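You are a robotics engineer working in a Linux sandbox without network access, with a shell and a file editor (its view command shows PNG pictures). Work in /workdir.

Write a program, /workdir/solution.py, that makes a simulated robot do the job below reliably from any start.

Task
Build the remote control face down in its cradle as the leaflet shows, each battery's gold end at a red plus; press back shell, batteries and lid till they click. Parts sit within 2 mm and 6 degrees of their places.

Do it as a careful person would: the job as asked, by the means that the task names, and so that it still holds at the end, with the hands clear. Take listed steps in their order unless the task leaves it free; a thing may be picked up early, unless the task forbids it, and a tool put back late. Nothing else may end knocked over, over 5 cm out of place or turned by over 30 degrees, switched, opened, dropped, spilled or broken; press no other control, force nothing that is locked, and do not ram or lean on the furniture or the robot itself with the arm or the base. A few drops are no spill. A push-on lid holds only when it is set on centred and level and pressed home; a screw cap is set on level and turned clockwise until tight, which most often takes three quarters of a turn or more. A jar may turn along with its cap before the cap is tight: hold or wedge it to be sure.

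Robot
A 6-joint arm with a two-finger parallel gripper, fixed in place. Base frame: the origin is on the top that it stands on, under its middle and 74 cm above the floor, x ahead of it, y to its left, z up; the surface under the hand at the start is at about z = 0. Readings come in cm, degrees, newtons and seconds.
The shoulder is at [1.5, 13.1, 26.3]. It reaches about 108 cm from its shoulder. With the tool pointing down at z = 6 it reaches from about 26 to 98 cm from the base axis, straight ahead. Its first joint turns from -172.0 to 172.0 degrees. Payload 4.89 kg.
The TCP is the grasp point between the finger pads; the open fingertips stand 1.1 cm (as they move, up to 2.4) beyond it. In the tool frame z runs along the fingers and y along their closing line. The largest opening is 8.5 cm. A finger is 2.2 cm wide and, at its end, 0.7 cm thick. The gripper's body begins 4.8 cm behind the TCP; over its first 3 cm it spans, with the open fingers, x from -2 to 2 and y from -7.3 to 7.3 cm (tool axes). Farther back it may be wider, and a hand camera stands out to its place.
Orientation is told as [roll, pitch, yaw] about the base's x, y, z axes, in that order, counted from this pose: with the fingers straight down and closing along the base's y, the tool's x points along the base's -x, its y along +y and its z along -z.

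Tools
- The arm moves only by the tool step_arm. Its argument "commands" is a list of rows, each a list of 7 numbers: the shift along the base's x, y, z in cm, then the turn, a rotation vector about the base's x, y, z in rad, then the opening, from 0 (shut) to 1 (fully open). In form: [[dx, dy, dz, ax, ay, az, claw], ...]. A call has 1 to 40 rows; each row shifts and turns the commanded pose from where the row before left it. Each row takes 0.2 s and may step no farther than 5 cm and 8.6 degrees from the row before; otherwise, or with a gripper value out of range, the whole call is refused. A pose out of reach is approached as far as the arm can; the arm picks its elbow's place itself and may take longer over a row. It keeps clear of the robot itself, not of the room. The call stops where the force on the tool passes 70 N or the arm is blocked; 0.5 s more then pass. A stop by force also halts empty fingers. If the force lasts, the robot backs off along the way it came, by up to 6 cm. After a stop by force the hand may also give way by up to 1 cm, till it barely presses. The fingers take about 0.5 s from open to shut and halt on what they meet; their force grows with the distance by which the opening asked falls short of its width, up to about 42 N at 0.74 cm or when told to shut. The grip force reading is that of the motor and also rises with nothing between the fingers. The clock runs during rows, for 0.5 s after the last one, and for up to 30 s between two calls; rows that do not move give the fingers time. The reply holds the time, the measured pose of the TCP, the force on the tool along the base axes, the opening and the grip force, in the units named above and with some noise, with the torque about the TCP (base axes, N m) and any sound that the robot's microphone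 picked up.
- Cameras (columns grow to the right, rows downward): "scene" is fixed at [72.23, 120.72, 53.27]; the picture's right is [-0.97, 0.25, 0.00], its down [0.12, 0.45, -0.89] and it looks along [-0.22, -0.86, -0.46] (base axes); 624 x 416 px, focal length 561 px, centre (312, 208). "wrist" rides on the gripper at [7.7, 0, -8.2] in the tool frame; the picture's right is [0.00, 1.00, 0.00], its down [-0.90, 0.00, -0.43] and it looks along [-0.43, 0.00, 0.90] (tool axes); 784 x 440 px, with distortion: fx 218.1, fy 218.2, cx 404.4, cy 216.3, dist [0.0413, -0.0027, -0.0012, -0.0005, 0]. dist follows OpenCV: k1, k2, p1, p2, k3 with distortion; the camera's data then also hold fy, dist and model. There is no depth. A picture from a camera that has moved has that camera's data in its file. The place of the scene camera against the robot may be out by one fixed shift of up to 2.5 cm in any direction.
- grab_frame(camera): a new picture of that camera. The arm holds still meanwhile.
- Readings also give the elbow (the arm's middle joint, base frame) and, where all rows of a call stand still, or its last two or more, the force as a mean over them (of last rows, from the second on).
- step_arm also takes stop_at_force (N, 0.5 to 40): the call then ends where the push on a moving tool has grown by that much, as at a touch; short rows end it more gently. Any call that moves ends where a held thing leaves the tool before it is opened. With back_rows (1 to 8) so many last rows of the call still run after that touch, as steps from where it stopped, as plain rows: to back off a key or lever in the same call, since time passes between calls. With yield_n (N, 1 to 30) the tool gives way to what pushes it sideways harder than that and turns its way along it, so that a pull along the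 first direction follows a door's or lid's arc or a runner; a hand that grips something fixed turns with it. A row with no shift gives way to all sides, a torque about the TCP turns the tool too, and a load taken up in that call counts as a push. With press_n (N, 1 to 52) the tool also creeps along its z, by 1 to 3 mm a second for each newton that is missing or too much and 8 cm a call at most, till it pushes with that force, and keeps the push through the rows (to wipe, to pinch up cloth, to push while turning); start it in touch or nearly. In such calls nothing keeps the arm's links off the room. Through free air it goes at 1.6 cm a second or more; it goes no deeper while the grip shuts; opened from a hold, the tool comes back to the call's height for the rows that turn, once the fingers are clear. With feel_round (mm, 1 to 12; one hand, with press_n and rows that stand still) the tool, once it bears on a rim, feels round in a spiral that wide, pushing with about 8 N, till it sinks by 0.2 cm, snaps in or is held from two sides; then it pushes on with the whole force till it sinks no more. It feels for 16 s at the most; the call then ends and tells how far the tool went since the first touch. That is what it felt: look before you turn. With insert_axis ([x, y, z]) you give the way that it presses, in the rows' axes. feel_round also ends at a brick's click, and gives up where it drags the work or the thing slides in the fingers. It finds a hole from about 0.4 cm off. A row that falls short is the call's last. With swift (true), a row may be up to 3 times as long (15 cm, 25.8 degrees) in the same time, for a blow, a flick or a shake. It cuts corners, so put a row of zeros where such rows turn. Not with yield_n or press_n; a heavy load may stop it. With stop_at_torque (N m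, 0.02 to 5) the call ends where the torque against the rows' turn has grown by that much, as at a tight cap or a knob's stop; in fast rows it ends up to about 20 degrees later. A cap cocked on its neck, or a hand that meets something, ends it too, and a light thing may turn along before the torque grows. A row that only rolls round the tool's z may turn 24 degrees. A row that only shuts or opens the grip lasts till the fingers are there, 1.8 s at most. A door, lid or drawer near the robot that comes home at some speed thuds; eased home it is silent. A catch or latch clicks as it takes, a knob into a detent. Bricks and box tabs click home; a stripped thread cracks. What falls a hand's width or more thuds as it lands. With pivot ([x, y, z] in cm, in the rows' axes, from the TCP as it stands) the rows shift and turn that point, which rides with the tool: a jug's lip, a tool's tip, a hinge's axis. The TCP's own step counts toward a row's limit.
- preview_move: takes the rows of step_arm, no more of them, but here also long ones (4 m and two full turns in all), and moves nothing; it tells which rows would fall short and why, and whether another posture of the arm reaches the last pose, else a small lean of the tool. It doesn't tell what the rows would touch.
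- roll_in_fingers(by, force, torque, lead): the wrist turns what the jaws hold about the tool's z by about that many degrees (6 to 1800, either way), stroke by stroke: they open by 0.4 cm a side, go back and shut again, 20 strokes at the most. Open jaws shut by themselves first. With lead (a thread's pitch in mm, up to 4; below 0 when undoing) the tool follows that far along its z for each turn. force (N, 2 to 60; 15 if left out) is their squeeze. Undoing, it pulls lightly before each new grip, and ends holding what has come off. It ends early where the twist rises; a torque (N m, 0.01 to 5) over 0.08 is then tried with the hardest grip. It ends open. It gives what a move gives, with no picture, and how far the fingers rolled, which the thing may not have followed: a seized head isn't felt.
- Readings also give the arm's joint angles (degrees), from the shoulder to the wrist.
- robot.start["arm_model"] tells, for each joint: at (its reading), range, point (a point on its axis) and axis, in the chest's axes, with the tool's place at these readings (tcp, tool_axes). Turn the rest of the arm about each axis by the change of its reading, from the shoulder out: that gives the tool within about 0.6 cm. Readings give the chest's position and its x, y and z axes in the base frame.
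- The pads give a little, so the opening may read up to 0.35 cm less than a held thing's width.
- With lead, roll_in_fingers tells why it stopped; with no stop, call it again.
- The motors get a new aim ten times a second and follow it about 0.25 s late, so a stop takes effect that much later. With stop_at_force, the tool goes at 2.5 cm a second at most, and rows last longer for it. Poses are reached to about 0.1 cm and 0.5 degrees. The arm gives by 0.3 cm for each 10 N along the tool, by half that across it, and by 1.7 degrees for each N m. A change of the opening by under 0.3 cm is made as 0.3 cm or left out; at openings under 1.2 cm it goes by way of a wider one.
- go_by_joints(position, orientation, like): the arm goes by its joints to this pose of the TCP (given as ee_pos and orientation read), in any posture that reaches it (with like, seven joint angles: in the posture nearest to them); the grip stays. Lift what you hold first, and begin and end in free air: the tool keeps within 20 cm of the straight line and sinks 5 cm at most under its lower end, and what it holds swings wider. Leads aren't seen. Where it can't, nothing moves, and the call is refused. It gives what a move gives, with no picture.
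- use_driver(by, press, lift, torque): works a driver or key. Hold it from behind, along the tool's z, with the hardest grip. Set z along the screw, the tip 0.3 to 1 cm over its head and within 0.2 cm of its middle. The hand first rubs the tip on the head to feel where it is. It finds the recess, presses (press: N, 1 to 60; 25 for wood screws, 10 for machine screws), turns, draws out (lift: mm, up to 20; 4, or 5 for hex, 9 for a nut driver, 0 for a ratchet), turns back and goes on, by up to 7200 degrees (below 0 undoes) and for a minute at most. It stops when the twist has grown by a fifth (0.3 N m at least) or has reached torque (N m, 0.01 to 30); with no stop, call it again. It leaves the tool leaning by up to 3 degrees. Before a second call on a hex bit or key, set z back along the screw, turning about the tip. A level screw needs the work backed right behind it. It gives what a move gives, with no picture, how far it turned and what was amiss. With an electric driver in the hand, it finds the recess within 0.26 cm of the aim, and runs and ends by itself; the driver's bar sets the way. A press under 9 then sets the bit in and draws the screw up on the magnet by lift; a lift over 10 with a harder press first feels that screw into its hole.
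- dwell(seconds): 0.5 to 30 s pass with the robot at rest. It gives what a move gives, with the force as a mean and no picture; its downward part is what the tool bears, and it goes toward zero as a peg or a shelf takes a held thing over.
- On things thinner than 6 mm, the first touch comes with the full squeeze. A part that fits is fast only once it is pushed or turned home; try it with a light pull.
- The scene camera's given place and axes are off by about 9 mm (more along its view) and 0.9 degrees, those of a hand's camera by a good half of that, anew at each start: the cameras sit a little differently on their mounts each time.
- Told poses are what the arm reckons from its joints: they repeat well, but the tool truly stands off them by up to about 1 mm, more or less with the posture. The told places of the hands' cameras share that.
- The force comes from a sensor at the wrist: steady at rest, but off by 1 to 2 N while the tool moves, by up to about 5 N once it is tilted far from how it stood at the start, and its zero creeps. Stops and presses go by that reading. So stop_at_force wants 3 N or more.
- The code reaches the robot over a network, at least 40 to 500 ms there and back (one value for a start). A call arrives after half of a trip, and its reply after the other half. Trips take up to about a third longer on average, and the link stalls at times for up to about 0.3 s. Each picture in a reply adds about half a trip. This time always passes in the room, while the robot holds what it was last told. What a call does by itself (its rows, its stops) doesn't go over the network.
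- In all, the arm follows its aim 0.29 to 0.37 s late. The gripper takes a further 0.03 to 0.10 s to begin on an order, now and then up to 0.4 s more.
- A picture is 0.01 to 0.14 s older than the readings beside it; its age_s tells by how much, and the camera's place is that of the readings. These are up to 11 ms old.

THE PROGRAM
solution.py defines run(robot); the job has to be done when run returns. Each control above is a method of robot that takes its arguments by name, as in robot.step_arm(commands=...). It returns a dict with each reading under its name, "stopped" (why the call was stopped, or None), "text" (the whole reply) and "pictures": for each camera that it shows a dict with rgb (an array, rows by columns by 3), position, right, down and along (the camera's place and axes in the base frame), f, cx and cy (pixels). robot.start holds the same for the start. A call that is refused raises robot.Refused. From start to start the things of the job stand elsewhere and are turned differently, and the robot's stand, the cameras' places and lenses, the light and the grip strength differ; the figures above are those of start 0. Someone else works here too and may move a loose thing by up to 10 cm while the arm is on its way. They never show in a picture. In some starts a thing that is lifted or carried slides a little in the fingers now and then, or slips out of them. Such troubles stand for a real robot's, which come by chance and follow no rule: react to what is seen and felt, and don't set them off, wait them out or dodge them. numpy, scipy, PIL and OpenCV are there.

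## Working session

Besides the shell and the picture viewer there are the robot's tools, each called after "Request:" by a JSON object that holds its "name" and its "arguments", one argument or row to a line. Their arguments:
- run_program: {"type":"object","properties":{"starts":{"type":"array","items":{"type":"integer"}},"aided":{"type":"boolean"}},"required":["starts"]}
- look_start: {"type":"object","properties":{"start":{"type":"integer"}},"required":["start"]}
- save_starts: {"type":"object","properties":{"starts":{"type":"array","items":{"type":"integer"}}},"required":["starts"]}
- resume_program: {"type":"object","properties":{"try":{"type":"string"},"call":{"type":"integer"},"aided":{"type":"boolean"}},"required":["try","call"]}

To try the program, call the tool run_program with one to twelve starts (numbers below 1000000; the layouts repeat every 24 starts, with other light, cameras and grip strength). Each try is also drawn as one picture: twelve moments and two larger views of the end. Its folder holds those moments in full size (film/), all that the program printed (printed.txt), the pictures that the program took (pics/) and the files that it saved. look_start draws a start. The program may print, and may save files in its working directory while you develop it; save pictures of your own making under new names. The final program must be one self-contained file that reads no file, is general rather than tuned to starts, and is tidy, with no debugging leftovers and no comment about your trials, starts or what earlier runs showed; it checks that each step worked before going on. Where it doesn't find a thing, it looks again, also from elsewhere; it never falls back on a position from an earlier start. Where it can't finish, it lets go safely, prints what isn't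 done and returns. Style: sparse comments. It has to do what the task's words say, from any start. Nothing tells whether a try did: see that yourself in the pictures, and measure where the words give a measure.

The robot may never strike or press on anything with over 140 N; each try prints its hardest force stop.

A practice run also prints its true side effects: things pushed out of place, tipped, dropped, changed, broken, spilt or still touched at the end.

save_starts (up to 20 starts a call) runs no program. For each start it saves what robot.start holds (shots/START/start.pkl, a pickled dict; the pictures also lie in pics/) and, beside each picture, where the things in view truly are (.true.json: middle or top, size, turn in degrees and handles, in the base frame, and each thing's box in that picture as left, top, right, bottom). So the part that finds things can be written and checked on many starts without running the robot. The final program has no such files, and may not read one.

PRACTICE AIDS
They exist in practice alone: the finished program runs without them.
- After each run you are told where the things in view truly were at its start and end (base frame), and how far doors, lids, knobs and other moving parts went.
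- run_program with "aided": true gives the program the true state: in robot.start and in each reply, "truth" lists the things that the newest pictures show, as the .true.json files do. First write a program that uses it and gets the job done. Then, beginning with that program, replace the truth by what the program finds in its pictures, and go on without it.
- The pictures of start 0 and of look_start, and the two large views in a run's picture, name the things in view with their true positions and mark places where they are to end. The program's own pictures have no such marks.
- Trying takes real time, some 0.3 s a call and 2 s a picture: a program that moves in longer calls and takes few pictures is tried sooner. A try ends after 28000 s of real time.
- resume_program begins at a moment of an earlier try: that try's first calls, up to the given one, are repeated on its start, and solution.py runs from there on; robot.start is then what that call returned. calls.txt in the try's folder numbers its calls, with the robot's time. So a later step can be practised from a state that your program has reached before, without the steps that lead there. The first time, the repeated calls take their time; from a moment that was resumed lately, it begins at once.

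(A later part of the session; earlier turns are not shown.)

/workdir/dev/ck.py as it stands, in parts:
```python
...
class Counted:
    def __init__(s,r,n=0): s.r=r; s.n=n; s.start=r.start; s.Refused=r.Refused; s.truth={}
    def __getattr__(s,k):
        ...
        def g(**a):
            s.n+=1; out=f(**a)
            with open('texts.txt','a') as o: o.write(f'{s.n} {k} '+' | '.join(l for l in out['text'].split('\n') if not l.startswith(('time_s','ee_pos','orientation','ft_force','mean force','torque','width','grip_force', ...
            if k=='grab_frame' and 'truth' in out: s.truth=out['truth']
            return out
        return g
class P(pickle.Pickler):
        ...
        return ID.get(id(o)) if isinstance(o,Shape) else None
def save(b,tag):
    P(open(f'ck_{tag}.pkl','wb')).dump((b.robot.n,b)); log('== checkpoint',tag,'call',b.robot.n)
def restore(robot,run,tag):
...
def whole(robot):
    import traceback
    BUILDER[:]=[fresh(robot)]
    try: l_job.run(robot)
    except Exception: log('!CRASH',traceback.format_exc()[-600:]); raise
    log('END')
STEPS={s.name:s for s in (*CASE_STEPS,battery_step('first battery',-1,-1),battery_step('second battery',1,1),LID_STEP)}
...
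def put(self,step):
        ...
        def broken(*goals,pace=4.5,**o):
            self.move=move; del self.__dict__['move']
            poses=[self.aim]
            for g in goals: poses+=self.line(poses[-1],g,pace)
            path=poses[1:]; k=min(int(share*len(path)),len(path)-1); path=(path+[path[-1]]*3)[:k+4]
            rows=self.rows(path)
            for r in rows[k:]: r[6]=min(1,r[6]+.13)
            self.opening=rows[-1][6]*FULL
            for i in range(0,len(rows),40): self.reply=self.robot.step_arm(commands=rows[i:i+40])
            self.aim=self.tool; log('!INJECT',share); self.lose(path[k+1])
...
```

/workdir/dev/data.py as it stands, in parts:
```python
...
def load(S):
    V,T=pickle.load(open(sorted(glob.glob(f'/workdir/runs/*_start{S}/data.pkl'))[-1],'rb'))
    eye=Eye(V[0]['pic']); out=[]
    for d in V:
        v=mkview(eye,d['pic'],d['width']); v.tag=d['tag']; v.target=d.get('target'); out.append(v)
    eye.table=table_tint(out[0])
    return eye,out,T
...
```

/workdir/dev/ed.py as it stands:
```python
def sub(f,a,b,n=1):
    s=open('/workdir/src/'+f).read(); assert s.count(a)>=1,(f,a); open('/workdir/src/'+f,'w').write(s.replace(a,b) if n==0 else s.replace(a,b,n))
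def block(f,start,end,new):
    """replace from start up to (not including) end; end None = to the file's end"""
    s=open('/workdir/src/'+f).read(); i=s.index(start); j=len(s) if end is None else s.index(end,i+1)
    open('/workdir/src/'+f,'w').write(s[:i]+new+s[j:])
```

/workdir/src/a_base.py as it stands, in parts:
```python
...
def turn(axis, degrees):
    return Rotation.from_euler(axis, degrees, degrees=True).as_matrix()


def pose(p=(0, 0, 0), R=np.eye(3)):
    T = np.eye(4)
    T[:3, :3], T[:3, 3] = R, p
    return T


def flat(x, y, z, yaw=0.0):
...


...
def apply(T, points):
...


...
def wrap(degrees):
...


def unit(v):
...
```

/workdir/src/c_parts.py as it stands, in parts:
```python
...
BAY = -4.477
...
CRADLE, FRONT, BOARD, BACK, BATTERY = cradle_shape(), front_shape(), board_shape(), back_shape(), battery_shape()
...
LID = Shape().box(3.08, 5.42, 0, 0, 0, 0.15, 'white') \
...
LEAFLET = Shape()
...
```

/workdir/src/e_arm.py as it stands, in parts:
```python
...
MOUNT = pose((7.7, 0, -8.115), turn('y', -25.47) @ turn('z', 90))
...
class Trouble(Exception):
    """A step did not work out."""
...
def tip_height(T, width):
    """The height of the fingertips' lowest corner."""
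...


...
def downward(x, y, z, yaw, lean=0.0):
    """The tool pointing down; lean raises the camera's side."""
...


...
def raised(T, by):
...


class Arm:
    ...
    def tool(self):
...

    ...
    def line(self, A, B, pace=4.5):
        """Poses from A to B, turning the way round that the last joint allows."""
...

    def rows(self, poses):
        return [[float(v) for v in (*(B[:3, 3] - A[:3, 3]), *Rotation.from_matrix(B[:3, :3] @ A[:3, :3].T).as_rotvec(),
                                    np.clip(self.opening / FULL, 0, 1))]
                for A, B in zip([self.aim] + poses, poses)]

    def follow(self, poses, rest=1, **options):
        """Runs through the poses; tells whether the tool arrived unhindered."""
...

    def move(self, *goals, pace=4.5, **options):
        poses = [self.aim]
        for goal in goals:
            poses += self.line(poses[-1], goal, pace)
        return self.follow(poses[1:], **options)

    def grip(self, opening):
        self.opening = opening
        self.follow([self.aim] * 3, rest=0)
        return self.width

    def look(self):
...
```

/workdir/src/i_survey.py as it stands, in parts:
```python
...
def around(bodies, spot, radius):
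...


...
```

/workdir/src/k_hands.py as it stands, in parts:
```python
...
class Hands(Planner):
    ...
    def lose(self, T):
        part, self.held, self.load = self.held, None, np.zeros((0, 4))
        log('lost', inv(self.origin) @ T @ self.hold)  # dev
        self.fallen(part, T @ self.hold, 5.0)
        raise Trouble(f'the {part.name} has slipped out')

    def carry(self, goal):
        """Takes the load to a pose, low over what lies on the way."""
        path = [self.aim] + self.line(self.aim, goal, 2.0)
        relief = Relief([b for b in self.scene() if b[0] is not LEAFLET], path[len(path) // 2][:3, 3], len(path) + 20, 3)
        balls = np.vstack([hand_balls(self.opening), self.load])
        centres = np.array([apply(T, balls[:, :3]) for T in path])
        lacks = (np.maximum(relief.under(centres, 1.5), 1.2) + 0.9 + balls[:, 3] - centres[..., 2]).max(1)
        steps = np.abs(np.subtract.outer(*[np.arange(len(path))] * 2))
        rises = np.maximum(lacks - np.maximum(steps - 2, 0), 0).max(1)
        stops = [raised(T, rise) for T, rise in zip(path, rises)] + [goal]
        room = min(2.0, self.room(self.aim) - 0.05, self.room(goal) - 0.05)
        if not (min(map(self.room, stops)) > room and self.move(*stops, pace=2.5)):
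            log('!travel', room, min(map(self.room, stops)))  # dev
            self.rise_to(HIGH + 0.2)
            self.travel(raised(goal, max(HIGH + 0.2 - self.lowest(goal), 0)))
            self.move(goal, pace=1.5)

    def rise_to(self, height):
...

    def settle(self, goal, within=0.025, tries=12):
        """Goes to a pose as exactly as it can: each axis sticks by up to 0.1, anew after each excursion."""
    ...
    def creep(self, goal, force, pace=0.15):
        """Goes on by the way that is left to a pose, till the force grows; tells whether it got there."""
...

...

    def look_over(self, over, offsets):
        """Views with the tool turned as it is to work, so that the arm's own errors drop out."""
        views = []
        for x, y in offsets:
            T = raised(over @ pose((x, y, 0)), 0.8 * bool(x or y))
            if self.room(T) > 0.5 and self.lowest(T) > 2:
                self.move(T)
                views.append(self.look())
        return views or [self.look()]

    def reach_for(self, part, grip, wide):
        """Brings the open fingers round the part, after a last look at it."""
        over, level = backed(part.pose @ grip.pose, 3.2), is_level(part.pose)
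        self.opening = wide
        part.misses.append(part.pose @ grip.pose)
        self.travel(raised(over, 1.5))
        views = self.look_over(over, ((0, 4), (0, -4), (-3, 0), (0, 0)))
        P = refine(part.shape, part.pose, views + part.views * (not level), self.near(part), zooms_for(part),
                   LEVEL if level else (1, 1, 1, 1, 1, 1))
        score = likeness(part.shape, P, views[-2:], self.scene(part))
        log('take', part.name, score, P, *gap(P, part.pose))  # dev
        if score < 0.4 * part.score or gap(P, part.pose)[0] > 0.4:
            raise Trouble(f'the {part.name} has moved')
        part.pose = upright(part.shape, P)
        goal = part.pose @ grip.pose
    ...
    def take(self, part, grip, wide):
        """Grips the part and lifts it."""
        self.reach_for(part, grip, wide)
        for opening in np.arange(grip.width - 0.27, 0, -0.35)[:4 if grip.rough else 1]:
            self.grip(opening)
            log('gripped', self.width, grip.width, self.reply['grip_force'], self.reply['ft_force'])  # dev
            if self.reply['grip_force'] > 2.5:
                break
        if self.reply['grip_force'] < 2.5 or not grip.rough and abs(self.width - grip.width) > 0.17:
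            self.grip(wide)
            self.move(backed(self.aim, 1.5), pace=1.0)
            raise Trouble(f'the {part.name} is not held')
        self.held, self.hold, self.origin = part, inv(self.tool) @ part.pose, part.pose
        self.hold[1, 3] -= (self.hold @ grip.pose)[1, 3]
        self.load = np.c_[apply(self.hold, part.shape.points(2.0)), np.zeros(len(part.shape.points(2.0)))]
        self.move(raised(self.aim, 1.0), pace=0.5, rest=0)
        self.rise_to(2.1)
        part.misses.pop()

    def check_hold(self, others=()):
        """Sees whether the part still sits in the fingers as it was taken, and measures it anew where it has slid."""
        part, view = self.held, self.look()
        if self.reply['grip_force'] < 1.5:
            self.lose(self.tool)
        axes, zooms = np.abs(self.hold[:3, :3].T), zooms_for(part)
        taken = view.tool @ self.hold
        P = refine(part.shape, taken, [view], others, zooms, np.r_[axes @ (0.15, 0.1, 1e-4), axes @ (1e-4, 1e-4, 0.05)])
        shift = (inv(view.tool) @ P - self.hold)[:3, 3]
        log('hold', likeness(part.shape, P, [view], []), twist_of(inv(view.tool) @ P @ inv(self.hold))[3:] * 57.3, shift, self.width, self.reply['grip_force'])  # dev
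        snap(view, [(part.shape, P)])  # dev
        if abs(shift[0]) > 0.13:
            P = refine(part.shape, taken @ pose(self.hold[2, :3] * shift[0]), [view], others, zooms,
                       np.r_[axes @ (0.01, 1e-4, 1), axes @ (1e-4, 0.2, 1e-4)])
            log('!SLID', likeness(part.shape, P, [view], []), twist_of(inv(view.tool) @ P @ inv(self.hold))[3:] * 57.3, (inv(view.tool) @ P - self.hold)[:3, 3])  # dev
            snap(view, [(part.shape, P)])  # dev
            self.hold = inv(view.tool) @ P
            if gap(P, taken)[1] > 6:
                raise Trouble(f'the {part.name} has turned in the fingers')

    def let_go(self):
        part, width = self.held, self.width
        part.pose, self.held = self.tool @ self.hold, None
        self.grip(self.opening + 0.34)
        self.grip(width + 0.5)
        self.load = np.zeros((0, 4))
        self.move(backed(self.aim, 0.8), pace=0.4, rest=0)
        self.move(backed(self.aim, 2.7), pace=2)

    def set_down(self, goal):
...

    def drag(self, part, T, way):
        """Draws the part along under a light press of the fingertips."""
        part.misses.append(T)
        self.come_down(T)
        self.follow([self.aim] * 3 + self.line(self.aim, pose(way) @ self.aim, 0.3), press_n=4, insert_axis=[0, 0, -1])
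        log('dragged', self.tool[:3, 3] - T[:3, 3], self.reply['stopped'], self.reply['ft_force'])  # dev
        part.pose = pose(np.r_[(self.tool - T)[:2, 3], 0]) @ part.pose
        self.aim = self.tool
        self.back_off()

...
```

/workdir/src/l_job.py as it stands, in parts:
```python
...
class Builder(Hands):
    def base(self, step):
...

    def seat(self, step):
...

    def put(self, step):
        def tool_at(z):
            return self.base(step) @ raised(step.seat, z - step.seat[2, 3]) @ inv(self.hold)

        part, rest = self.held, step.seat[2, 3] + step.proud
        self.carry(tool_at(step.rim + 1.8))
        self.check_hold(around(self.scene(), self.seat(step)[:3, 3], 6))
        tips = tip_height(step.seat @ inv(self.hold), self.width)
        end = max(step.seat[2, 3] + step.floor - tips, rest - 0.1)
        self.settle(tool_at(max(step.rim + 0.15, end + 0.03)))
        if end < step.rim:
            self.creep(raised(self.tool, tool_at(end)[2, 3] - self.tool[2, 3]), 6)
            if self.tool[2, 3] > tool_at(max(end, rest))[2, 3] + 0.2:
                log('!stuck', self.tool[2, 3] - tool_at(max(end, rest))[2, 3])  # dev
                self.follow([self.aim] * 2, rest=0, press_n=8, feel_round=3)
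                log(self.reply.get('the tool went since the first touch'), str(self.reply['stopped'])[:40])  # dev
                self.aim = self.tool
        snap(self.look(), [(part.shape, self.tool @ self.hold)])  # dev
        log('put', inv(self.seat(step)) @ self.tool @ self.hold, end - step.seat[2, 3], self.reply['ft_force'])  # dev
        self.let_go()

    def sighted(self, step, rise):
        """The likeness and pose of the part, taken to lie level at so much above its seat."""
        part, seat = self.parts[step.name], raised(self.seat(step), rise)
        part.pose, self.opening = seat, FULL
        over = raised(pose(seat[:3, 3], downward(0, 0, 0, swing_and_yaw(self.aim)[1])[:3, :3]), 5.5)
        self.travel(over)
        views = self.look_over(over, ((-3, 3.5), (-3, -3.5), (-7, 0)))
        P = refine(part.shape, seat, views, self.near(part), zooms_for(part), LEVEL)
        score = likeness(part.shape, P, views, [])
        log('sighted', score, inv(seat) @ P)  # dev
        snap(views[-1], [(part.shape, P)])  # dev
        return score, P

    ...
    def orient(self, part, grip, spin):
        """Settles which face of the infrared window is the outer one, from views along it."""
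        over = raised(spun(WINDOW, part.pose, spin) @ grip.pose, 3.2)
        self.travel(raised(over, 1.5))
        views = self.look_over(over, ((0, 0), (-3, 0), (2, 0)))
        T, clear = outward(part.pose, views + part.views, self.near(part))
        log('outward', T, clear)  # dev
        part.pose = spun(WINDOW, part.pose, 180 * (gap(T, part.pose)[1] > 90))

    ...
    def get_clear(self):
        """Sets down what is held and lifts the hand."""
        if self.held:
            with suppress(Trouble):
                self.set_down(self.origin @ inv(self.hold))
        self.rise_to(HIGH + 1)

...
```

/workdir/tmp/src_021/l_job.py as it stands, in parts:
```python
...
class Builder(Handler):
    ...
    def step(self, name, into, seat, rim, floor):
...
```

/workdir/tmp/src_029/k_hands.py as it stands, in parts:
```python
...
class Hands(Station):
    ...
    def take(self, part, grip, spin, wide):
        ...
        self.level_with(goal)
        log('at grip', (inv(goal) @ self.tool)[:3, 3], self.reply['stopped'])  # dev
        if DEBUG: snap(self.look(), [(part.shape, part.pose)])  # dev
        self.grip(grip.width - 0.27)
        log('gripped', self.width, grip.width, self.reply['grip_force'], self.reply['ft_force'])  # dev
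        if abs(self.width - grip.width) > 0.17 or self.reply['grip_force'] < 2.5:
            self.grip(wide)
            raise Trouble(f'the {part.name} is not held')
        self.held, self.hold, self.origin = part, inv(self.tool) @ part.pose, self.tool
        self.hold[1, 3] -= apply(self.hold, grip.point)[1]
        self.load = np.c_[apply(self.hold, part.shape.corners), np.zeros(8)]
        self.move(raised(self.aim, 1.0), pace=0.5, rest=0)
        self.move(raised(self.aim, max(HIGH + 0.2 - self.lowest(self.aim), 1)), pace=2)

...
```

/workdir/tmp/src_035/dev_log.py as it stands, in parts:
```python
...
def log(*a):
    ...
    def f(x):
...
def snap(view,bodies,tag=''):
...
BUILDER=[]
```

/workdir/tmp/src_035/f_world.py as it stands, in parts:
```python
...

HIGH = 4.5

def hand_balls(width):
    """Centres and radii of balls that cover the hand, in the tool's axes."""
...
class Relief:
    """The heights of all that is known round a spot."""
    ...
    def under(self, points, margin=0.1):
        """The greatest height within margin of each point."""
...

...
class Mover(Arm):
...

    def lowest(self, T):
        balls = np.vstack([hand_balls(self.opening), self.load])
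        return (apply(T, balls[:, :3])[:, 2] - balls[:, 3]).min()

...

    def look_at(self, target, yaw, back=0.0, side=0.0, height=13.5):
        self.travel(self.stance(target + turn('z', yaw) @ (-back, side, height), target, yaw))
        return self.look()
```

```bash
cd /workdir; python3 - <<'E'
import re,glob,json,os
R='runs/052_start80'
T=[l.rstrip() for l in open(R+'/texts.txt')]
pics=sorted(glob.glob(R+'/pics/*_wrist.json'),key=lambda f:int(os.path.basename(f).split('_')[0]))
grabs=[int(l.split()[0]) for l in T if 'grab_frame' in l]
print(len(pics),len(grabs),pics[0],pics[-1])
pics=pics[-len(grabs):]
snaps=sorted((os.path.getmtime(f),os.path.basename(f)) for f in glob.glob(R+'/snap*.jpg'))
for c in (1454,1545,2377,3031,3411):
    i=[k for k,l in enumerate(T) if l.startswith(f'{c} ')][0]
    print(c,''.join('g' if 'grab' in l else 'F' if 'changed by' in l else 'X' if 'stops so far' in l else 'L' if 'left the' in l else 's' for l in T[i-22:i+8]))
    k=max(j for j,g in enumerate(grabs) if g<c); t=os.path.getmtime(pics[k])
    print('  ',os.path.basename(pics[k]),[round(v,1) for v in json.load(open(pics[k]))['position']],[round(v,1) for v in json.load(open(pics[k+1]))['position']],[s for u,s in snaps if u<t+1][-1:])
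E
```

```text
971 970 runs/052_start80/pics/803_wrist.json runs/052_start80/pics/4841_wrist.json
1454 ssgsssFssLssgsgsgssgsgXgXgXFXX
   1550_wrist.json [49.9, 20.6, 16.8] [48.9, 23.0, 16.3] []
1545 XgXgXgXgXgXXgXgXgXgXFXXXXXXXXX
   1639_wrist.json [41.5, 11.6, 14.2] [36.2, 17.1, 13.8] []
2377 XXXXXgXgXgXXXXXXXXXXgXXXXXXXXX
   2482_wrist.json [49.9, 29.3, 18.9] [33.8, 7.1, 14.3] []
3031 XXgXXXFXXXXXgXgXgXXgXgXgXgXFXX
   3141_wrist.json [49.9, 20.8, 16.7] [48.6, 23.3, 16.3] []
3411 XXXXXXgXgXgXgXgXgXXgXgXgXgXFXX
   3524_wrist.json [50.6, 19.8, 16.7] [49.6, 22.3, 16.2] []
```

```bash
cd /workdir; R=runs/052_start80; n=$(awk '$1<1545' $R/texts.txt | grep -c "left the tool"); echo $n; grep -n "^lost" $R/log.txt | sed -n "$((n-1)),$((n+2))p"; awk '$1>1425 && $1<1560' $R/texts.txt | awk '{printf "%s", ($2=="grab_frame")?"g":(/changed by/)?"F":(/passed its/)?"X":(/left the/)?"L":"s"}'; echo; l=$(grep -n "^lost" $R/log.txt | sed -n "${n}p" | cut -d: -f1); sed -n "$l,$((l+48))p" $R/log.txt | grep -v snap | cut -c1-140
```

```text
10
243:lost (-3.57 -1.06 3.65 y-5.4 t0.9)
274:lost (19.79 7.34 .22 y0.8 t0.0)
292:lost (17.92 6.64 .29 y0.8 t0.0)
301:lost (-20.79 -28.04 6.58 y7.6 t15.6)
sgsgssssgsssFssLssgsgsgssgsgXgsgsFssssssssssgsgsgsgsgsgssgsgsFssssLssgsgsgsgsgsgssgsgsgsFssssLssgsgsgsgsgsgssgsgsgsgsFsXsssssssgsgsgsg
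lost (19.79 7.34 .22 y0.8 t0.0)
!stop 14 the battery lid has slipped out
inspect battery lid .86 (42.77 12.53 .82 y-107.2 t0.5)
take battery lid .85 (42.78 12.51 .81 y-106.8 t0.0) .02 .47
ground -.05
at grip [.05 -.05 .03] None
gripped 3.08 3.08 16.60 [2.20 -.80 .10]
inspect battery lid .86 (39.57 9.24 1.59 y-134.6 t1.1)
take battery lid .88 (39.60 9.24 1.60 y-134.7 t0.0) .02 .08
at grip [.01 .01 -.04] None
gripped 3.08 3.08 17.20 [.40 .00 .60]
hold .34 [.00 -.02 .46] [-.05 -.01 .00] 3.08 17.90
put (.00 .04 .47 y0.2 t0.2) .44 [.10 -.70 .30]
trial 15 A False [.06 .23 .00 .00 .00 -.01]
lost (17.92 6.64 .29 y0.8 t0.0)
!stop 16 the battery lid has slipped out
inspect battery lid .83 (41.54 9.92 1.25 y-139.1 t18.0)
shift 2.33 [(41.96 10.29 3.02 y41.0 t165.0) (39.69 45.37 2.11 y0.0 t180.0) (39.64 45.31 .26 y-131.4 t3.1)]
take battery lid .84 (41.55 9.93 1.27 y-139.2 t18.8) .03 .74
ground .01
at grip [.11 .03 .04] None
gripped 5.42 5.43 16.70 [.40 -1.50 .50]
lost (-20.79 -28.04 6.58 y7.6 t15.6)
!T the battery lid has slipped out
inspect battery lid .88 (40.15 45.86 .01 y-129.0 t1.8)
take battery lid .67 (40.14 45.85 .00 y-128.4 t0.0) .01 .54
ground -.02
at grip [.11 -.05 .12] None
gripped 3.08 3.08 16.80 [-.90 -.80 3.10]
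inspect battery lid .87 (39.60 9.10 1.61 y-134.8 t1.0)
take battery lid .67 (39.61 9.05 1.61 y-134.7 t0.0) .03 .14
at grip [-.02 .04 .00] None
gripped 3.08 3.08 17.70 [1.80 -1.30 .80]
hold .35 [1.37 -.02 1.95] [.11 -.02 -.23] 3.08 17.70
put (-.02 -.01 .45 y-.3 t0.0) .39 [1.60 -1.10 1.30]
trial 17 C False [.04 .22 .00 .00 .00 .02]
take battery lid .87 (39.60 9.26 1.63 y-134.0 t0.0) .13 .32
at grip [.02 -.01 -.03] None
gripped 3.08 3.08 17.40 [.70 -.60 .90]
hold .34 [.00 .00 .14] [-.02 .00 .00] 3.08 17.30
```

```bash
cd /workdir; R=runs/052_start80; grep -v snap $R/log.txt | grep -n "" | awk -F: '$1>150 && $1<232' | sed -n '/trial 13/,/stop 14/p' | cut -d: -f2- | cut -c1-140 | head -5; grep -v snap $R/log.txt | sed -n '/trial 11/,/trial 13/p' | cut -c1-140
```

```text
trial 13 B False [.01 .14 .00 .00 .00 .00]
lost (19.79 7.34 .22 y0.8 t0.0)
!stop 14 the battery lid has slipped out
trial 11 C False [.01 .07 .00 .00 .00 -.02]
lost (7.10 2.81 .74 y0.6 t0.2)
!stop 12 the battery lid has slipped out
inspect battery lid .51 (47.32 23.74 .00 y-134.0 t2.6)
shift 6.30 [(47.72 24.16 2.30 y46.0 t150.0) (40.02 45.75 2.33 y48.8 t150.0) (39.64 45.31 .06 y-131.2 t0.0)]
take battery lid .83 (47.36 23.74 .03 y-133.9 t0.0) .04 .13
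ground .24
at grip [-.06 -.06 -.06] None
gripped 5.21 5.42 .10 [.00 -2.00 -.30]
gripped 4.79 5.42 .00 [.00 -1.70 -.30]
gripped 4.51 5.42 .30 [.30 -1.90 .80]
gripped 4.13 5.42 .40 [.20 -1.00 3.10]
!T the battery lid is not held
inspect battery lid .49 (47.17 23.82 .03 y-134.7 t0.7)
inspect battery lid .42 (47.18 23.82 .01 y-134.5 t0.4)
shift 6.97 [(46.81 23.44 2.18 y-134.0 t135.0) (39.99 45.71 2.21 y48.8 t135.0) (39.64 45.31 .05 y48.4 t0.0)]
take battery lid .76 (47.17 23.83 .01 y-135.0 t0.0) .01 .57
ground .01
at grip [.12 .03 .09] None
gripped 5.39 5.42 17.40 [.20 .30 1.70]
lost (-8.91 -17.03 3.22 y162.7 t20.9)
!T the battery lid has slipped out
inspect battery lid .90 (42.92 41.08 .01 y21.9 t0.9)
inspect battery lid .89 (42.93 41.09 .02 y22.1 t0.6)
take battery lid .69 (42.94 41.13 .02 y21.6 t0.0) .05 .51
ground -.07
at grip [.14 -.02 .14] None
gripped 3.08 3.08 16.80 [-.90 -.90 -.20]
lost (-8.51 -17.99 3.94 y-101.2 t29.2)
!T the battery lid has slipped out
inspect battery lid .82 (41.85 19.27 1.29 y-92.2 t17.7)
inspect battery lid .82 (41.86 19.28 1.29 y-92.3 t17.5)
shift 2.29 [(41.85 19.26 2.89 y86.4 t180.0) (39.64 45.32 2.12 y0.0 t180.0) (39.65 45.33 .52 y-131.4 t17.5)]
take battery lid .80 (41.86 19.29 1.27 y-92.2 t17.7) .02 .26
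ground -.02
at grip [-.02 -.04 .02] None
gripped 5.11 5.43 .70 [.20 -1.50 2.80]
gripped 4.79 5.43 .20 [-.20 -1.00 5.50]
gripped 4.23 5.43 .00 [.00 -1.40 7.60]
gripped 4.23 5.43 .40 [.20 -1.30 7.70]
!T the battery lid is not held
inspect battery lid .85 (41.68 18.89 .81 y-85.5 t0.7)
inspect battery lid .85 (41.68 18.89 .81 y-85.4 t0.3)
shift 6.53 [(41.67 18.95 2.98 y95.0 t135.0) (39.68 45.36 2.21 y48.8 t135.0) (39.64 45.31 .05 y-131.7 t0.0)]
take battery lid .69 (41.68 18.91 .81 y-85.2 t0.0) .02 .25
ground .01
at grip [.11 -.03 .12] None
gripped 5.42 5.42 17.40 [-.70 -1.30 -.30]
lost (-5.78 .08 2.57 y-9.8 t2.7)
!T the battery lid has slipped out
inspect battery lid .86 (41.62 24.85 .83 y-101.0 t0.5)
inspect battery lid .85 (41.62 24.85 .82 y-101.1 t0.1)
shift 5.49 [(41.73 25.38 2.98 y79.0 t135.0) (39.99 45.72 2.21 y48.8 t135.0) (39.64 45.31 .05 y-131.2 t0.0)]
take battery lid .73 (41.65 24.88 .82 y-101.2 t0.0) .04 .18
ground -.01
at grip [.17 .00 .16] None
gripped 5.42 5.42 17.50 [-.70 -1.00 1.80]
lost (-3.57 -1.06 3.65 y-5.4 t0.9)
!T the battery lid has slipped out
inspect battery lid .88 (41.18 28.80 .53 y-116.8 t13.9)
inspect battery lid .87 (41.19 28.80 .53 y-116.9 t14.1)
shift 4.43 [(41.14 28.33 2.62 y-117.0 t175.0) (39.10 44.72 2.25 y48.8 t170.0) (39.64 45.31 .26 y-131.8 t3.7)]
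take battery lid .85 (41.20 28.81 .55 y-116.9 t13.7) .02 .45
ground -.14
at grip [-.01 .12 .00] None
gripped 5.42 5.44 17.00 [.60 -.70 .60]
inspect battery lid .88 (39.63 45.36 .03 y-132.6 t1.0)
inspect battery lid .88 (39.64 45.35 .01 y-132.6 t0.7)
take battery lid .67 (39.63 45.36 .01 y-132.1 t0.0) .02 .48
ground -.02
at grip [.01 .04 -.01] None
gripped 3.08 3.08 16.70 [-.80 .10 .30]
inspect battery lid .86 (39.63 9.08 1.60 y-134.7 t1.0)
inspect battery lid .87 (39.64 9.08 1.59 y-134.6 t0.5)
take battery lid .88 (39.65 9.06 1.60 y-134.8 t0.0) .03 .06
at grip [-.01 -.01 .03] None
gripped 3.08 3.08 16.50 [.60 -.50 .40]
hold .33 [.00 .00 .57] [-.02 -.02 .00] 3.08 16.50
put (.00 -.04 .53 y0.1 t0.0) .49 [.60 -.60 .90]
trial 13 B False [.01 .14 .00 .00 .00 .00]
```

```bash
cd /workdir; export OMP_NUM_THREADS=1; cp -r src tmp/src_052; PYTHONPATH=dev python3 - <<'E'
from ed import *
sub('f_world.py',"HIGH = 4.5","HIGH = 5.0")
block('f_world.py',"    def lowest(self, T):","    def look_at(",'''    def lowest(self, T, relief=None):
        """The least height of hand and load over the table, or over a relief."""
        balls = np.vstack([hand_balls(self.opening), self.load])
        centres = apply(T, balls[:, :3])
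        return (centres[:, 2] - balls[:, 3] - (np.maximum(relief.under(centres, 1.5), 1.2) if relief else 0)).min()

    def scene(self):
        return []

    def landscape(self, spot, half=28):
        return Relief([b for b in self.scene() if b[0] is not LEAFLET], spot, half, 3)

    def travel(self, goal):
        """Goes through free air, by way of home as far as that is needed."""
        for attempt in range(3):
            ends = [raised(T, max(HIGH - self.lowest(T), 0)) for T in (self.aim, goal)]
            room = min(2.0, *(self.room(T) - 0.05 for T in ends))
            for share in (0, 0.08, 0.2, 0.4, 0.7, 1)[2 * attempt:]:
                via = [pose(T[:3, 3] + share * (self.home - T[:3, 3]), T[:3, :3]) for T in ends]
                path = self.through(ends[0], *via * bool(share), ends[1])
                if all(self.room(T) > room and self.lowest(T) > HIGH - 0.2 for T in path):
                    break
            else:
                raise Trouble('no free way for the arm')
            if self.follow(self.through(self.aim, ends[0]) + path + self.through(ends[1], goal)):
                return
        raise Trouble('the arm did not get to where it was sent')

    def stance(self, place, target, yaw):
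        """A free pose of the tool from which the camera, at about that place, sees the target."""
        relief = self.landscape(place)
        for shift in (0, 2, 4, 7, 11, 16):
            at = place + shift * unit(self.home - place)
            for spin in (0, 30, -30, 60, -60, 180, 90, -90, 135, -135):
                ahead, _, below = turn('z', -yaw - spin) @ (target - at)
                for tip in (0, -10, 10, -22):
                    T = downward(0, 0, 0, yaw + spin, 9 - np.degrees(np.arctan2(ahead, -below)) + tip)
                    T[:3, 3] = at - T[:3, :3] @ MOUNT[:3, 3]
                    x, _, z = apply(inv(T @ MOUNT), target)
                    if abs(x) < 0.8 * z and T[2, 2] < -0.7 and self.room(T) > 2 \\
                            and self.lowest(T) > 3.5 and self.lowest(T, relief) > 0.6:
                        return T
        raise Trouble('no place to look from')

''')
block('e_arm.py',"    def move(self","    def grip(",'''    def move(self, *goals, pace=4.5, **options):
        return self.follow(self.through(self.aim, *goals, pace=pace), **options)

''')
sub('e_arm.py',"    def rows(self, poses):",'''    def through(self, *stops, pace=4.5):
        return [T for A, B in zip(stops, stops[1:]) for T in self.line(A, B, pace)]

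    def rows(self, poses):''')
block('k_hands.py',"        relief = Relief([b for b in self.scene() if b[0] is not LEAFLET], path","        steps = np.abs(",'''        relief = self.landscape(path[len(path) // 2][:3, 3], len(path) + 20)
        lacks = np.array([0.9 - self.lowest(T, relief) for T in path])
''')
sub('k_hands.py',"""            self.rise_to(HIGH + 0.2)
            self.travel(raised(goal, max(HIGH + 0.2 - self.lowest(goal), 0)))
            self.move(goal, pace=1.5)
""","""            self.travel(goal)
""")
block('k_hands.py',"    def look_over(","    def reach_for(",'''    def look_over(self, over, offsets):
        """Views with the tool turned as it is to work, so that the arm's own errors drop out."""
        relief = self.landscape(over[:3, 3])
        stops = [raised(over @ pose((x, y, 0)), 0.8 * bool(x or y)) for x, y in offsets]
        stops = [T for T in stops if self.room(T) > 0.5] or [over]
        rise = max(0, *(0.7 - self.lowest(T, relief) for T in self.through(stops[0], *stops, pace=1.0)))
        self.travel(raised(stops[0], rise))
        views = [self.look()]
        for T in stops[1:]:
            self.move(raised(T, rise))
            views.append(self.look())
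        return views

''')
sub('k_hands.py',"""        self.travel(raised(over, 1.5))
        views = self.look_over(over, ((0, 4)""","""        views = self.look_over(over, ((0, 4)""")
sub('l_job.py',"""        self.travel(over)
        views = self.look_over""","""        views = self.look_over""")
sub('l_job.py',"""        self.travel(raised(over, 1.5))
        views = self.look_over""","""        views = self.look_over""")
sub('k_hands.py',"""        self.held, self.hold, self.origin = part, inv(self.tool) @ part.pose, part.pose
""","""        self.held, self.hold, self.origin = part, inv(self.tool) @ part.pose, self.tool
""")
sub('k_hands.py',"""        log('lost', inv(self.origin) @ T @ self.hold)  # dev""","""        log('lost', T @ self.hold)  # dev""")
sub('k_hands.py',"""            if gap(P, taken)[1] > 6:
                raise Trouble(f'the {part.name} has turned in the fingers')
""","""            if gap(P, taken)[1] > 6:
                raise Trouble(f'the {part.name} has turned in the fingers')
        elif part.shape is BOARD and gap(P, taken)[1] > 0.7:  # it can swivel about its round buzzer
            self.hold = inv(view.tool) @ P
""")
sub('k_hands.py',"""        self.grip(self.opening + 0.34)
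        self.grip(width + 0.5)
""","""        if part.shape is not LID:  # a narrow gap guides the others, but a thin plate rattles in it
            self.grip(self.opening + 0.34)
        self.grip(width + 0.5)
""")
sub('k_hands.py',"""    def drag(self, part, T, way):""",'''    def put_back(self):
        """Returns the held part to where it was taken, however it now hangs."""
        part = self.held
        bottoms = [apply(T, part.shape.a)[:, 2].min() for T in (part.pose, self.origin @ self.hold)]
        self.set_down(raised(self.origin, max(bottoms[0] - bottoms[1], 0)))
        part.doubt = 4.0

    def drag(self, part, T, way):''')
sub('l_job.py',"""                self.set_down(self.origin @ inv(self.hold))
        self.rise_to(HIGH + 1)""","""                self.put_back()
        if self.held:
            self.let_go()
        self.rise_to(HIGH + 0.5)""")
block('l_job.py',"    def put(self, step):","        snap(self.look(), [(part.shape, self.tool @ self.hold)])",'''    def lower(self, step):
        """Lowers the held part towards its seat as far as the fingers may go; tells whether it got there."""
        def tool_at(z):
            return self.base(step) @ raised(step.seat, z - step.seat[2, 3]) @ inv(self.hold)

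        rest = step.seat[2, 3] + step.proud
        self.carry(tool_at(step.rim + 1.8))
        self.check_hold(around(self.scene(), self.seat(step)[:3, 3], 6))
        tips = tip_height(step.seat @ inv(self.hold), self.width)
        end = max(step.seat[2, 3] + step.floor - tips, rest - 0.1)
        self.settle(tool_at(max(step.rim + 0.15, end + 0.03)))
        if end < step.rim:
            self.creep(raised(self.tool, tool_at(end)[2, 3] - self.tool[2, 3]), 6)
        high = self.tool[2, 3] - tool_at(max(end, rest))[2, 3]
        if high > 0.2: log('!stuck', high)  # dev
        return end >= step.rim or high < 0.2

    def put(self, step):
        part = self.held
        if not any(self.lower(step) for _ in range(3 if part.shape is BOARD else 1)):
            self.follow([self.aim] * 2, rest=0, press_n=8, feel_round=3)
            log(self.reply.get('the tool went since the first touch'), str(self.reply['stopped'])[:40])  # dev
            self.aim = self.tool
''')
sub('l_job.py',"self.tool @ self.hold, end - step.seat[2, 3], self.reply","self.tool @ self.hold, self.reply")
E
grep -n "origin" src/*.py; grep -n "LEAFLET\b" src/c_parts.py src/f_world.py | head -4
python3 - <<'E'
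s=open('/workdir/dev/ck.py').read()
s=s.replace("""            s.n+=1; out=f(**a)
""","""            s.n+=1; out=f(**a)
            if 'passed its limit' in out['text'] or 'leant' in out['text'] or 'blocked' in out['text']: log('!FORCE call',s.n,str(out['stopped'])[:70])
            if k=='grab_frame':
                for t in out.get('truth',()): s.last.setdefault(t['name'],[]).append((s.n,t))
""").replace("s.truth={}","s.truth={}; s.last={}")
s=s.replace("""def save(b,tag):
""","""WANT={'display frame':(0,5,0),'display':(0,5,0),'temperature rocker':(-1.767,.963,0),'power key':(1.767,1.941,0),'key mat':(0,0,0),'infrared window':(0,7.715,0),'circuit board':(0,1.79,0),'back shell':(0,0,0),'battery lid':(0,BAY,0)}
def audit(b):
    L=b.robot.last
    if 'front shell' not in L: return
    f=L['front shell'][-1][1]; F=flat(*f['centre'],f['yaw']); out=[]
    for n,w in WANT.items():
        if n in L:
            t=L[n][-1][1]; d=apply(inv(F),t['centre'])-w
            out.append('%s %.1f %.1f z%.1f y%.0f t%d'%(n.split()[-1],d[0],d[1],t['centre'][2],wrap(t['yaw']-f['yaw']),t['tilt']))
    c,t=zip(*L.get('black battery',[(0,None)]))
    for t in [q for k,q in zip(c,t) if q and k==c[-1]]:
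        d=apply(inv(F),t['centre']); out.append('bat %.1f %.1f z%.1f y%.0f'%(d[0],d[1]-BAY,t['centre'][2],wrap(t['yaw']-f['yaw'])))
    log('AUDIT',' | '.join(out).replace('-0.0','0').replace('0.0','0').replace('y-0','y0'))
def save(b,tag):
""").replace("    log('END')","    audit(BUILDER[0]); log('END')")
s=s.replace("            poses=[self.aim]\n            for g in goals: poses+=self.line(poses[-1],g,pace)\n            path=poses[1:];","            path=self.through(self.aim,*goals,pace=pace);")
open('/workdir/dev/ck.py','w').write(s)
E
```

```text
src/k_hands.py:136:        self.held, self.hold, self.origin = part, inv(self.tool) @ part.pose, self.tool
src/k_hands.py:184:        bottoms = [apply(T, part.shape.a)[:, 2].min() for T in (part.pose, self.origin @ self.hold)]
src/k_hands.py:185:        self.set_down(raised(self.origin, max(bottoms[0] - bottoms[1], 0)))
src/c_parts.py:101:LEAFLET = Shape()
src/c_parts.py:103:    LEAFLET.prism(rect(42, 5.1, 0, 5.1 * row + 2.55), -0.1, 0, 'print', T=pose(R=turn('x', SLOPE)))
src/c_parts.py:104:LEAFLET.done()
src/f_world.py:73:        return Relief([b for b in self.scene() if b[0] is not LEAFLET], spot, half, 3)
```

```bash
cd /workdir; dev/L 047_start74 | sed -n '/checkpoint second_battery/,/checkpoint battery_lid/p' | cut -c1-150 | head -24; dev/L 047_start75 | sed -n '/checkpoint front_shell/,/checkpoint display_frame/p' | cut -c1-150 | head -24;  dev/L 047_start76 | sed -n '/checkpoint infrared/,/checkpoint circuit/p' | grep -v "^at grip\|^take" | cut -c1-150 | head -34
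```

```text
== checkpoint second_battery call 587
inspect second battery .61 (30.91 13.15 .23 y-131.0 t44.6) # 46
shift 2.15 [(30.93 13.13 2.37 y-44.0 t165.0) (47.56 39.18 2.72 y39.5 t155.0) (47.26 38.93 .62 y-50.9 t1.5)]
take second battery .66 (30.89 13.05 .17 y-129.9 t17.4) .11 13.48
ground .30
!TROUBLE the fingers do not get round the second battery
inspect second battery .62 (30.89 13.15 .27 y-132.9 t24.6) # 47
inspect second battery .61 (30.88 13.17 .26 y-132.0 t39.6) # 48
shift 2.21 [(31.80 12.26 2.37 y-45.0 t165.0) (48.39 39.87 2.70 y39.5 t160.0) (47.26 38.93 .71 y-50.2 t2.5)]
take second battery .56 (30.88 13.16 .27 y-133.7 t16.4) .01 14.63
ground .30
!TROUBLE the fingers do not get round the second battery
inspect second battery .59 (30.92 13.13 .20 y-132.5 t28.8) # 49
inspect second battery .63 (30.83 13.16 .45 y-131.1 t86.0) # 50
shift 2.15 [(31.39 13.71 2.22 y0.0 t180.0) (47.92 39.48 2.32 y0.0 t180.0) (47.26 38.99 .56 y-140.3 t0.0)]
take second battery .73 (30.80 13.16 .47 y-131.7 t0.0) .03 .12
ground .00
at grip [.02 -.03 -.02] None
gripped 4.44 4.39 17.20 [.30 1.20 -.20]
inspect second battery .71 (47.44 39.00 .47 y-140.6 t7.5) # 51
inspect second battery .67 (47.43 39.00 .47 y-140.6 t1.2) # 52
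take second battery .73 (47.39 38.98 .48 y-141.0 t0.0) .02 .21
at grip [-.04 .03 .00] None
gripped 1.00 1.02 21.00 [-.60 .90 .50]
== checkpoint front_shell call 27
inspect front shell .69 (83.74 38.85 1.46 y-136.2 t29.2) # 1
inspect front shell .70 (83.72 38.87 1.48 y-136.1 t29.0) # 2
shift 7.42 [(83.49 38.64 2.99 y134.0 t175.0) (31.77 32.00 2.81 y0.0 t180.0) (31.63 32.13 1.28 y-45.0 t24.0)]
take front shell .75 (83.74 38.86 1.44 y-136.1 t29.1) .05 .11
ground .41
at grip [-.01 .09 -.03] None
gripped 5.18 5.37 3.50 [.70 .10 12.30]
inspect front shell -.33 (25.21 39.12 -2.29 y151.8 t55.8) # 3
stock [[filter .74] [circuit b .95] [battery l .98] [front she .62] [back shel .87] [display .84] [display f .49] [key mat .69] [rocker .70] [power ke
inspect front shell .26 (90.79 45.09 .64 y135.2 t4.2) # 4
inspect front shell .57 (83.46 38.66 1.58 y-133.6 t35.5) # 5
inspect front shell .65 (83.46 38.67 1.58 y-133.5 t35.2) # 6
shift 10.80 [(78.55 42.39 2.72 y0.0 t150.0) (26.36 32.13 6.91 y0.0 t180.0) (31.60 32.11 3.47 y-95.1 t25.1)]
take front shell .45 (83.46 38.66 1.55 y-133.5 t35.1) .04 .34
ground .24
at grip [-.10 .02 .06] None
gripped 6.11 6.33 .00 [.40 -.80 1.30]
gripped 5.82 6.33 .70 [-.90 -.60 4.10]
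gripped 5.38 6.33 .40 [.30 -.70 5.00]
gripped 5.06 6.33 .00 [.50 -.30 .80]
!TROUBLE the front shell is not held
inspect front shell .65 (84.16 36.98 1.11 y-133.6 t23.6) # 7
inspect front shell .70 (84.12 37.01 1.18 y-133.4 t23.5) # 8
== checkpoint infrared_window call 348
inspect infrared window .68 (35.99 16.92 .00 y-83.1 t1.6) # 27
outward (35.99 16.92 .00 y-83.1 t1.5) .06
gripped .81 .78 35.00 [.50 .10 -.50]
lost (2.81 13.26 3.13 y-24.3 t0.1)
!TROUBLE the infrared window has slipped out
inspect infrared window .74 (44.07 16.03 1.05 y91.9 t79.8) # 28
inspect infrared window .78 (44.06 16.04 1.08 y91.7 t85.2) # 29
shift 3.65 [(46.14 16.11 3.13 y2.0 t135.0) (45.54 37.20 2.67 y39.2 t150.0) (46.66 38.11 .13 y-51.3 t10.2)]
ground .19
gripped 2.19 2.20 16.40 [.20 .70 -1.20]
inspect infrared window .72 (46.56 38.03 .07 y-50.7 t1.0) # 30
outward (46.56 38.03 .07 y-50.6 t0.8) .08
gripped .81 .78 34.90 [1.00 -.30 -.50]
lost (16.89 -.37 3.63 y-47.4 t0.0)
!TROUBLE the infrared window has slipped out
inspect infrared window .74 (56.35 25.00 2.16 y-78.9 t86.4) # 31
inspect infrared window .65 (56.35 25.01 2.19 y-78.9 t88.8) # 32
shift 17.54 [(55.69 22.61 4.44 y80.0 t165.0) (47.34 38.28 4.55 y39.2 t140.0) (47.16 37.83 1.23 y103.9 t71.8)]
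ground .11
gripped 1.00 1.29 .00 [.70 -.50 .80]
gripped .65 1.29 .10 [1.60 -.20 -1.00]
gripped .35 1.29 .10 [1.30 .10 -.80]
!TROUBLE the infrared window is not held
inspect infrared window .73 (56.86 25.10 2.15 y-72.9 t85.2) # 33
inspect infrared window .67 (56.86 25.11 2.18 y-72.5 t87.3) # 34
shift 7.87 [(55.08 24.52 4.95 y18.0 t135.0) (48.53 39.64 2.67 y39.2 t150.0) (46.83 38.25 .15 y128.7 t12.3)]
ground .01
gripped 2.19 2.19 16.80 [1.00 .20 -.40]
inspect infrared window .71 (46.96 38.36 .04 y-53.1 t1.2) # 35
inspect infrared window .69 (46.95 38.35 .05 y-53.1 t0.5) # 36
outward (46.95 38.35 .05 y-53.1 t0.4) .07
gripped .81 .78 34.10 [1.10 -.20 -.10]
hold -.01 [.00 .00 .70] [-.02 .00 .00] .81 33.90 # 37 # 38
```

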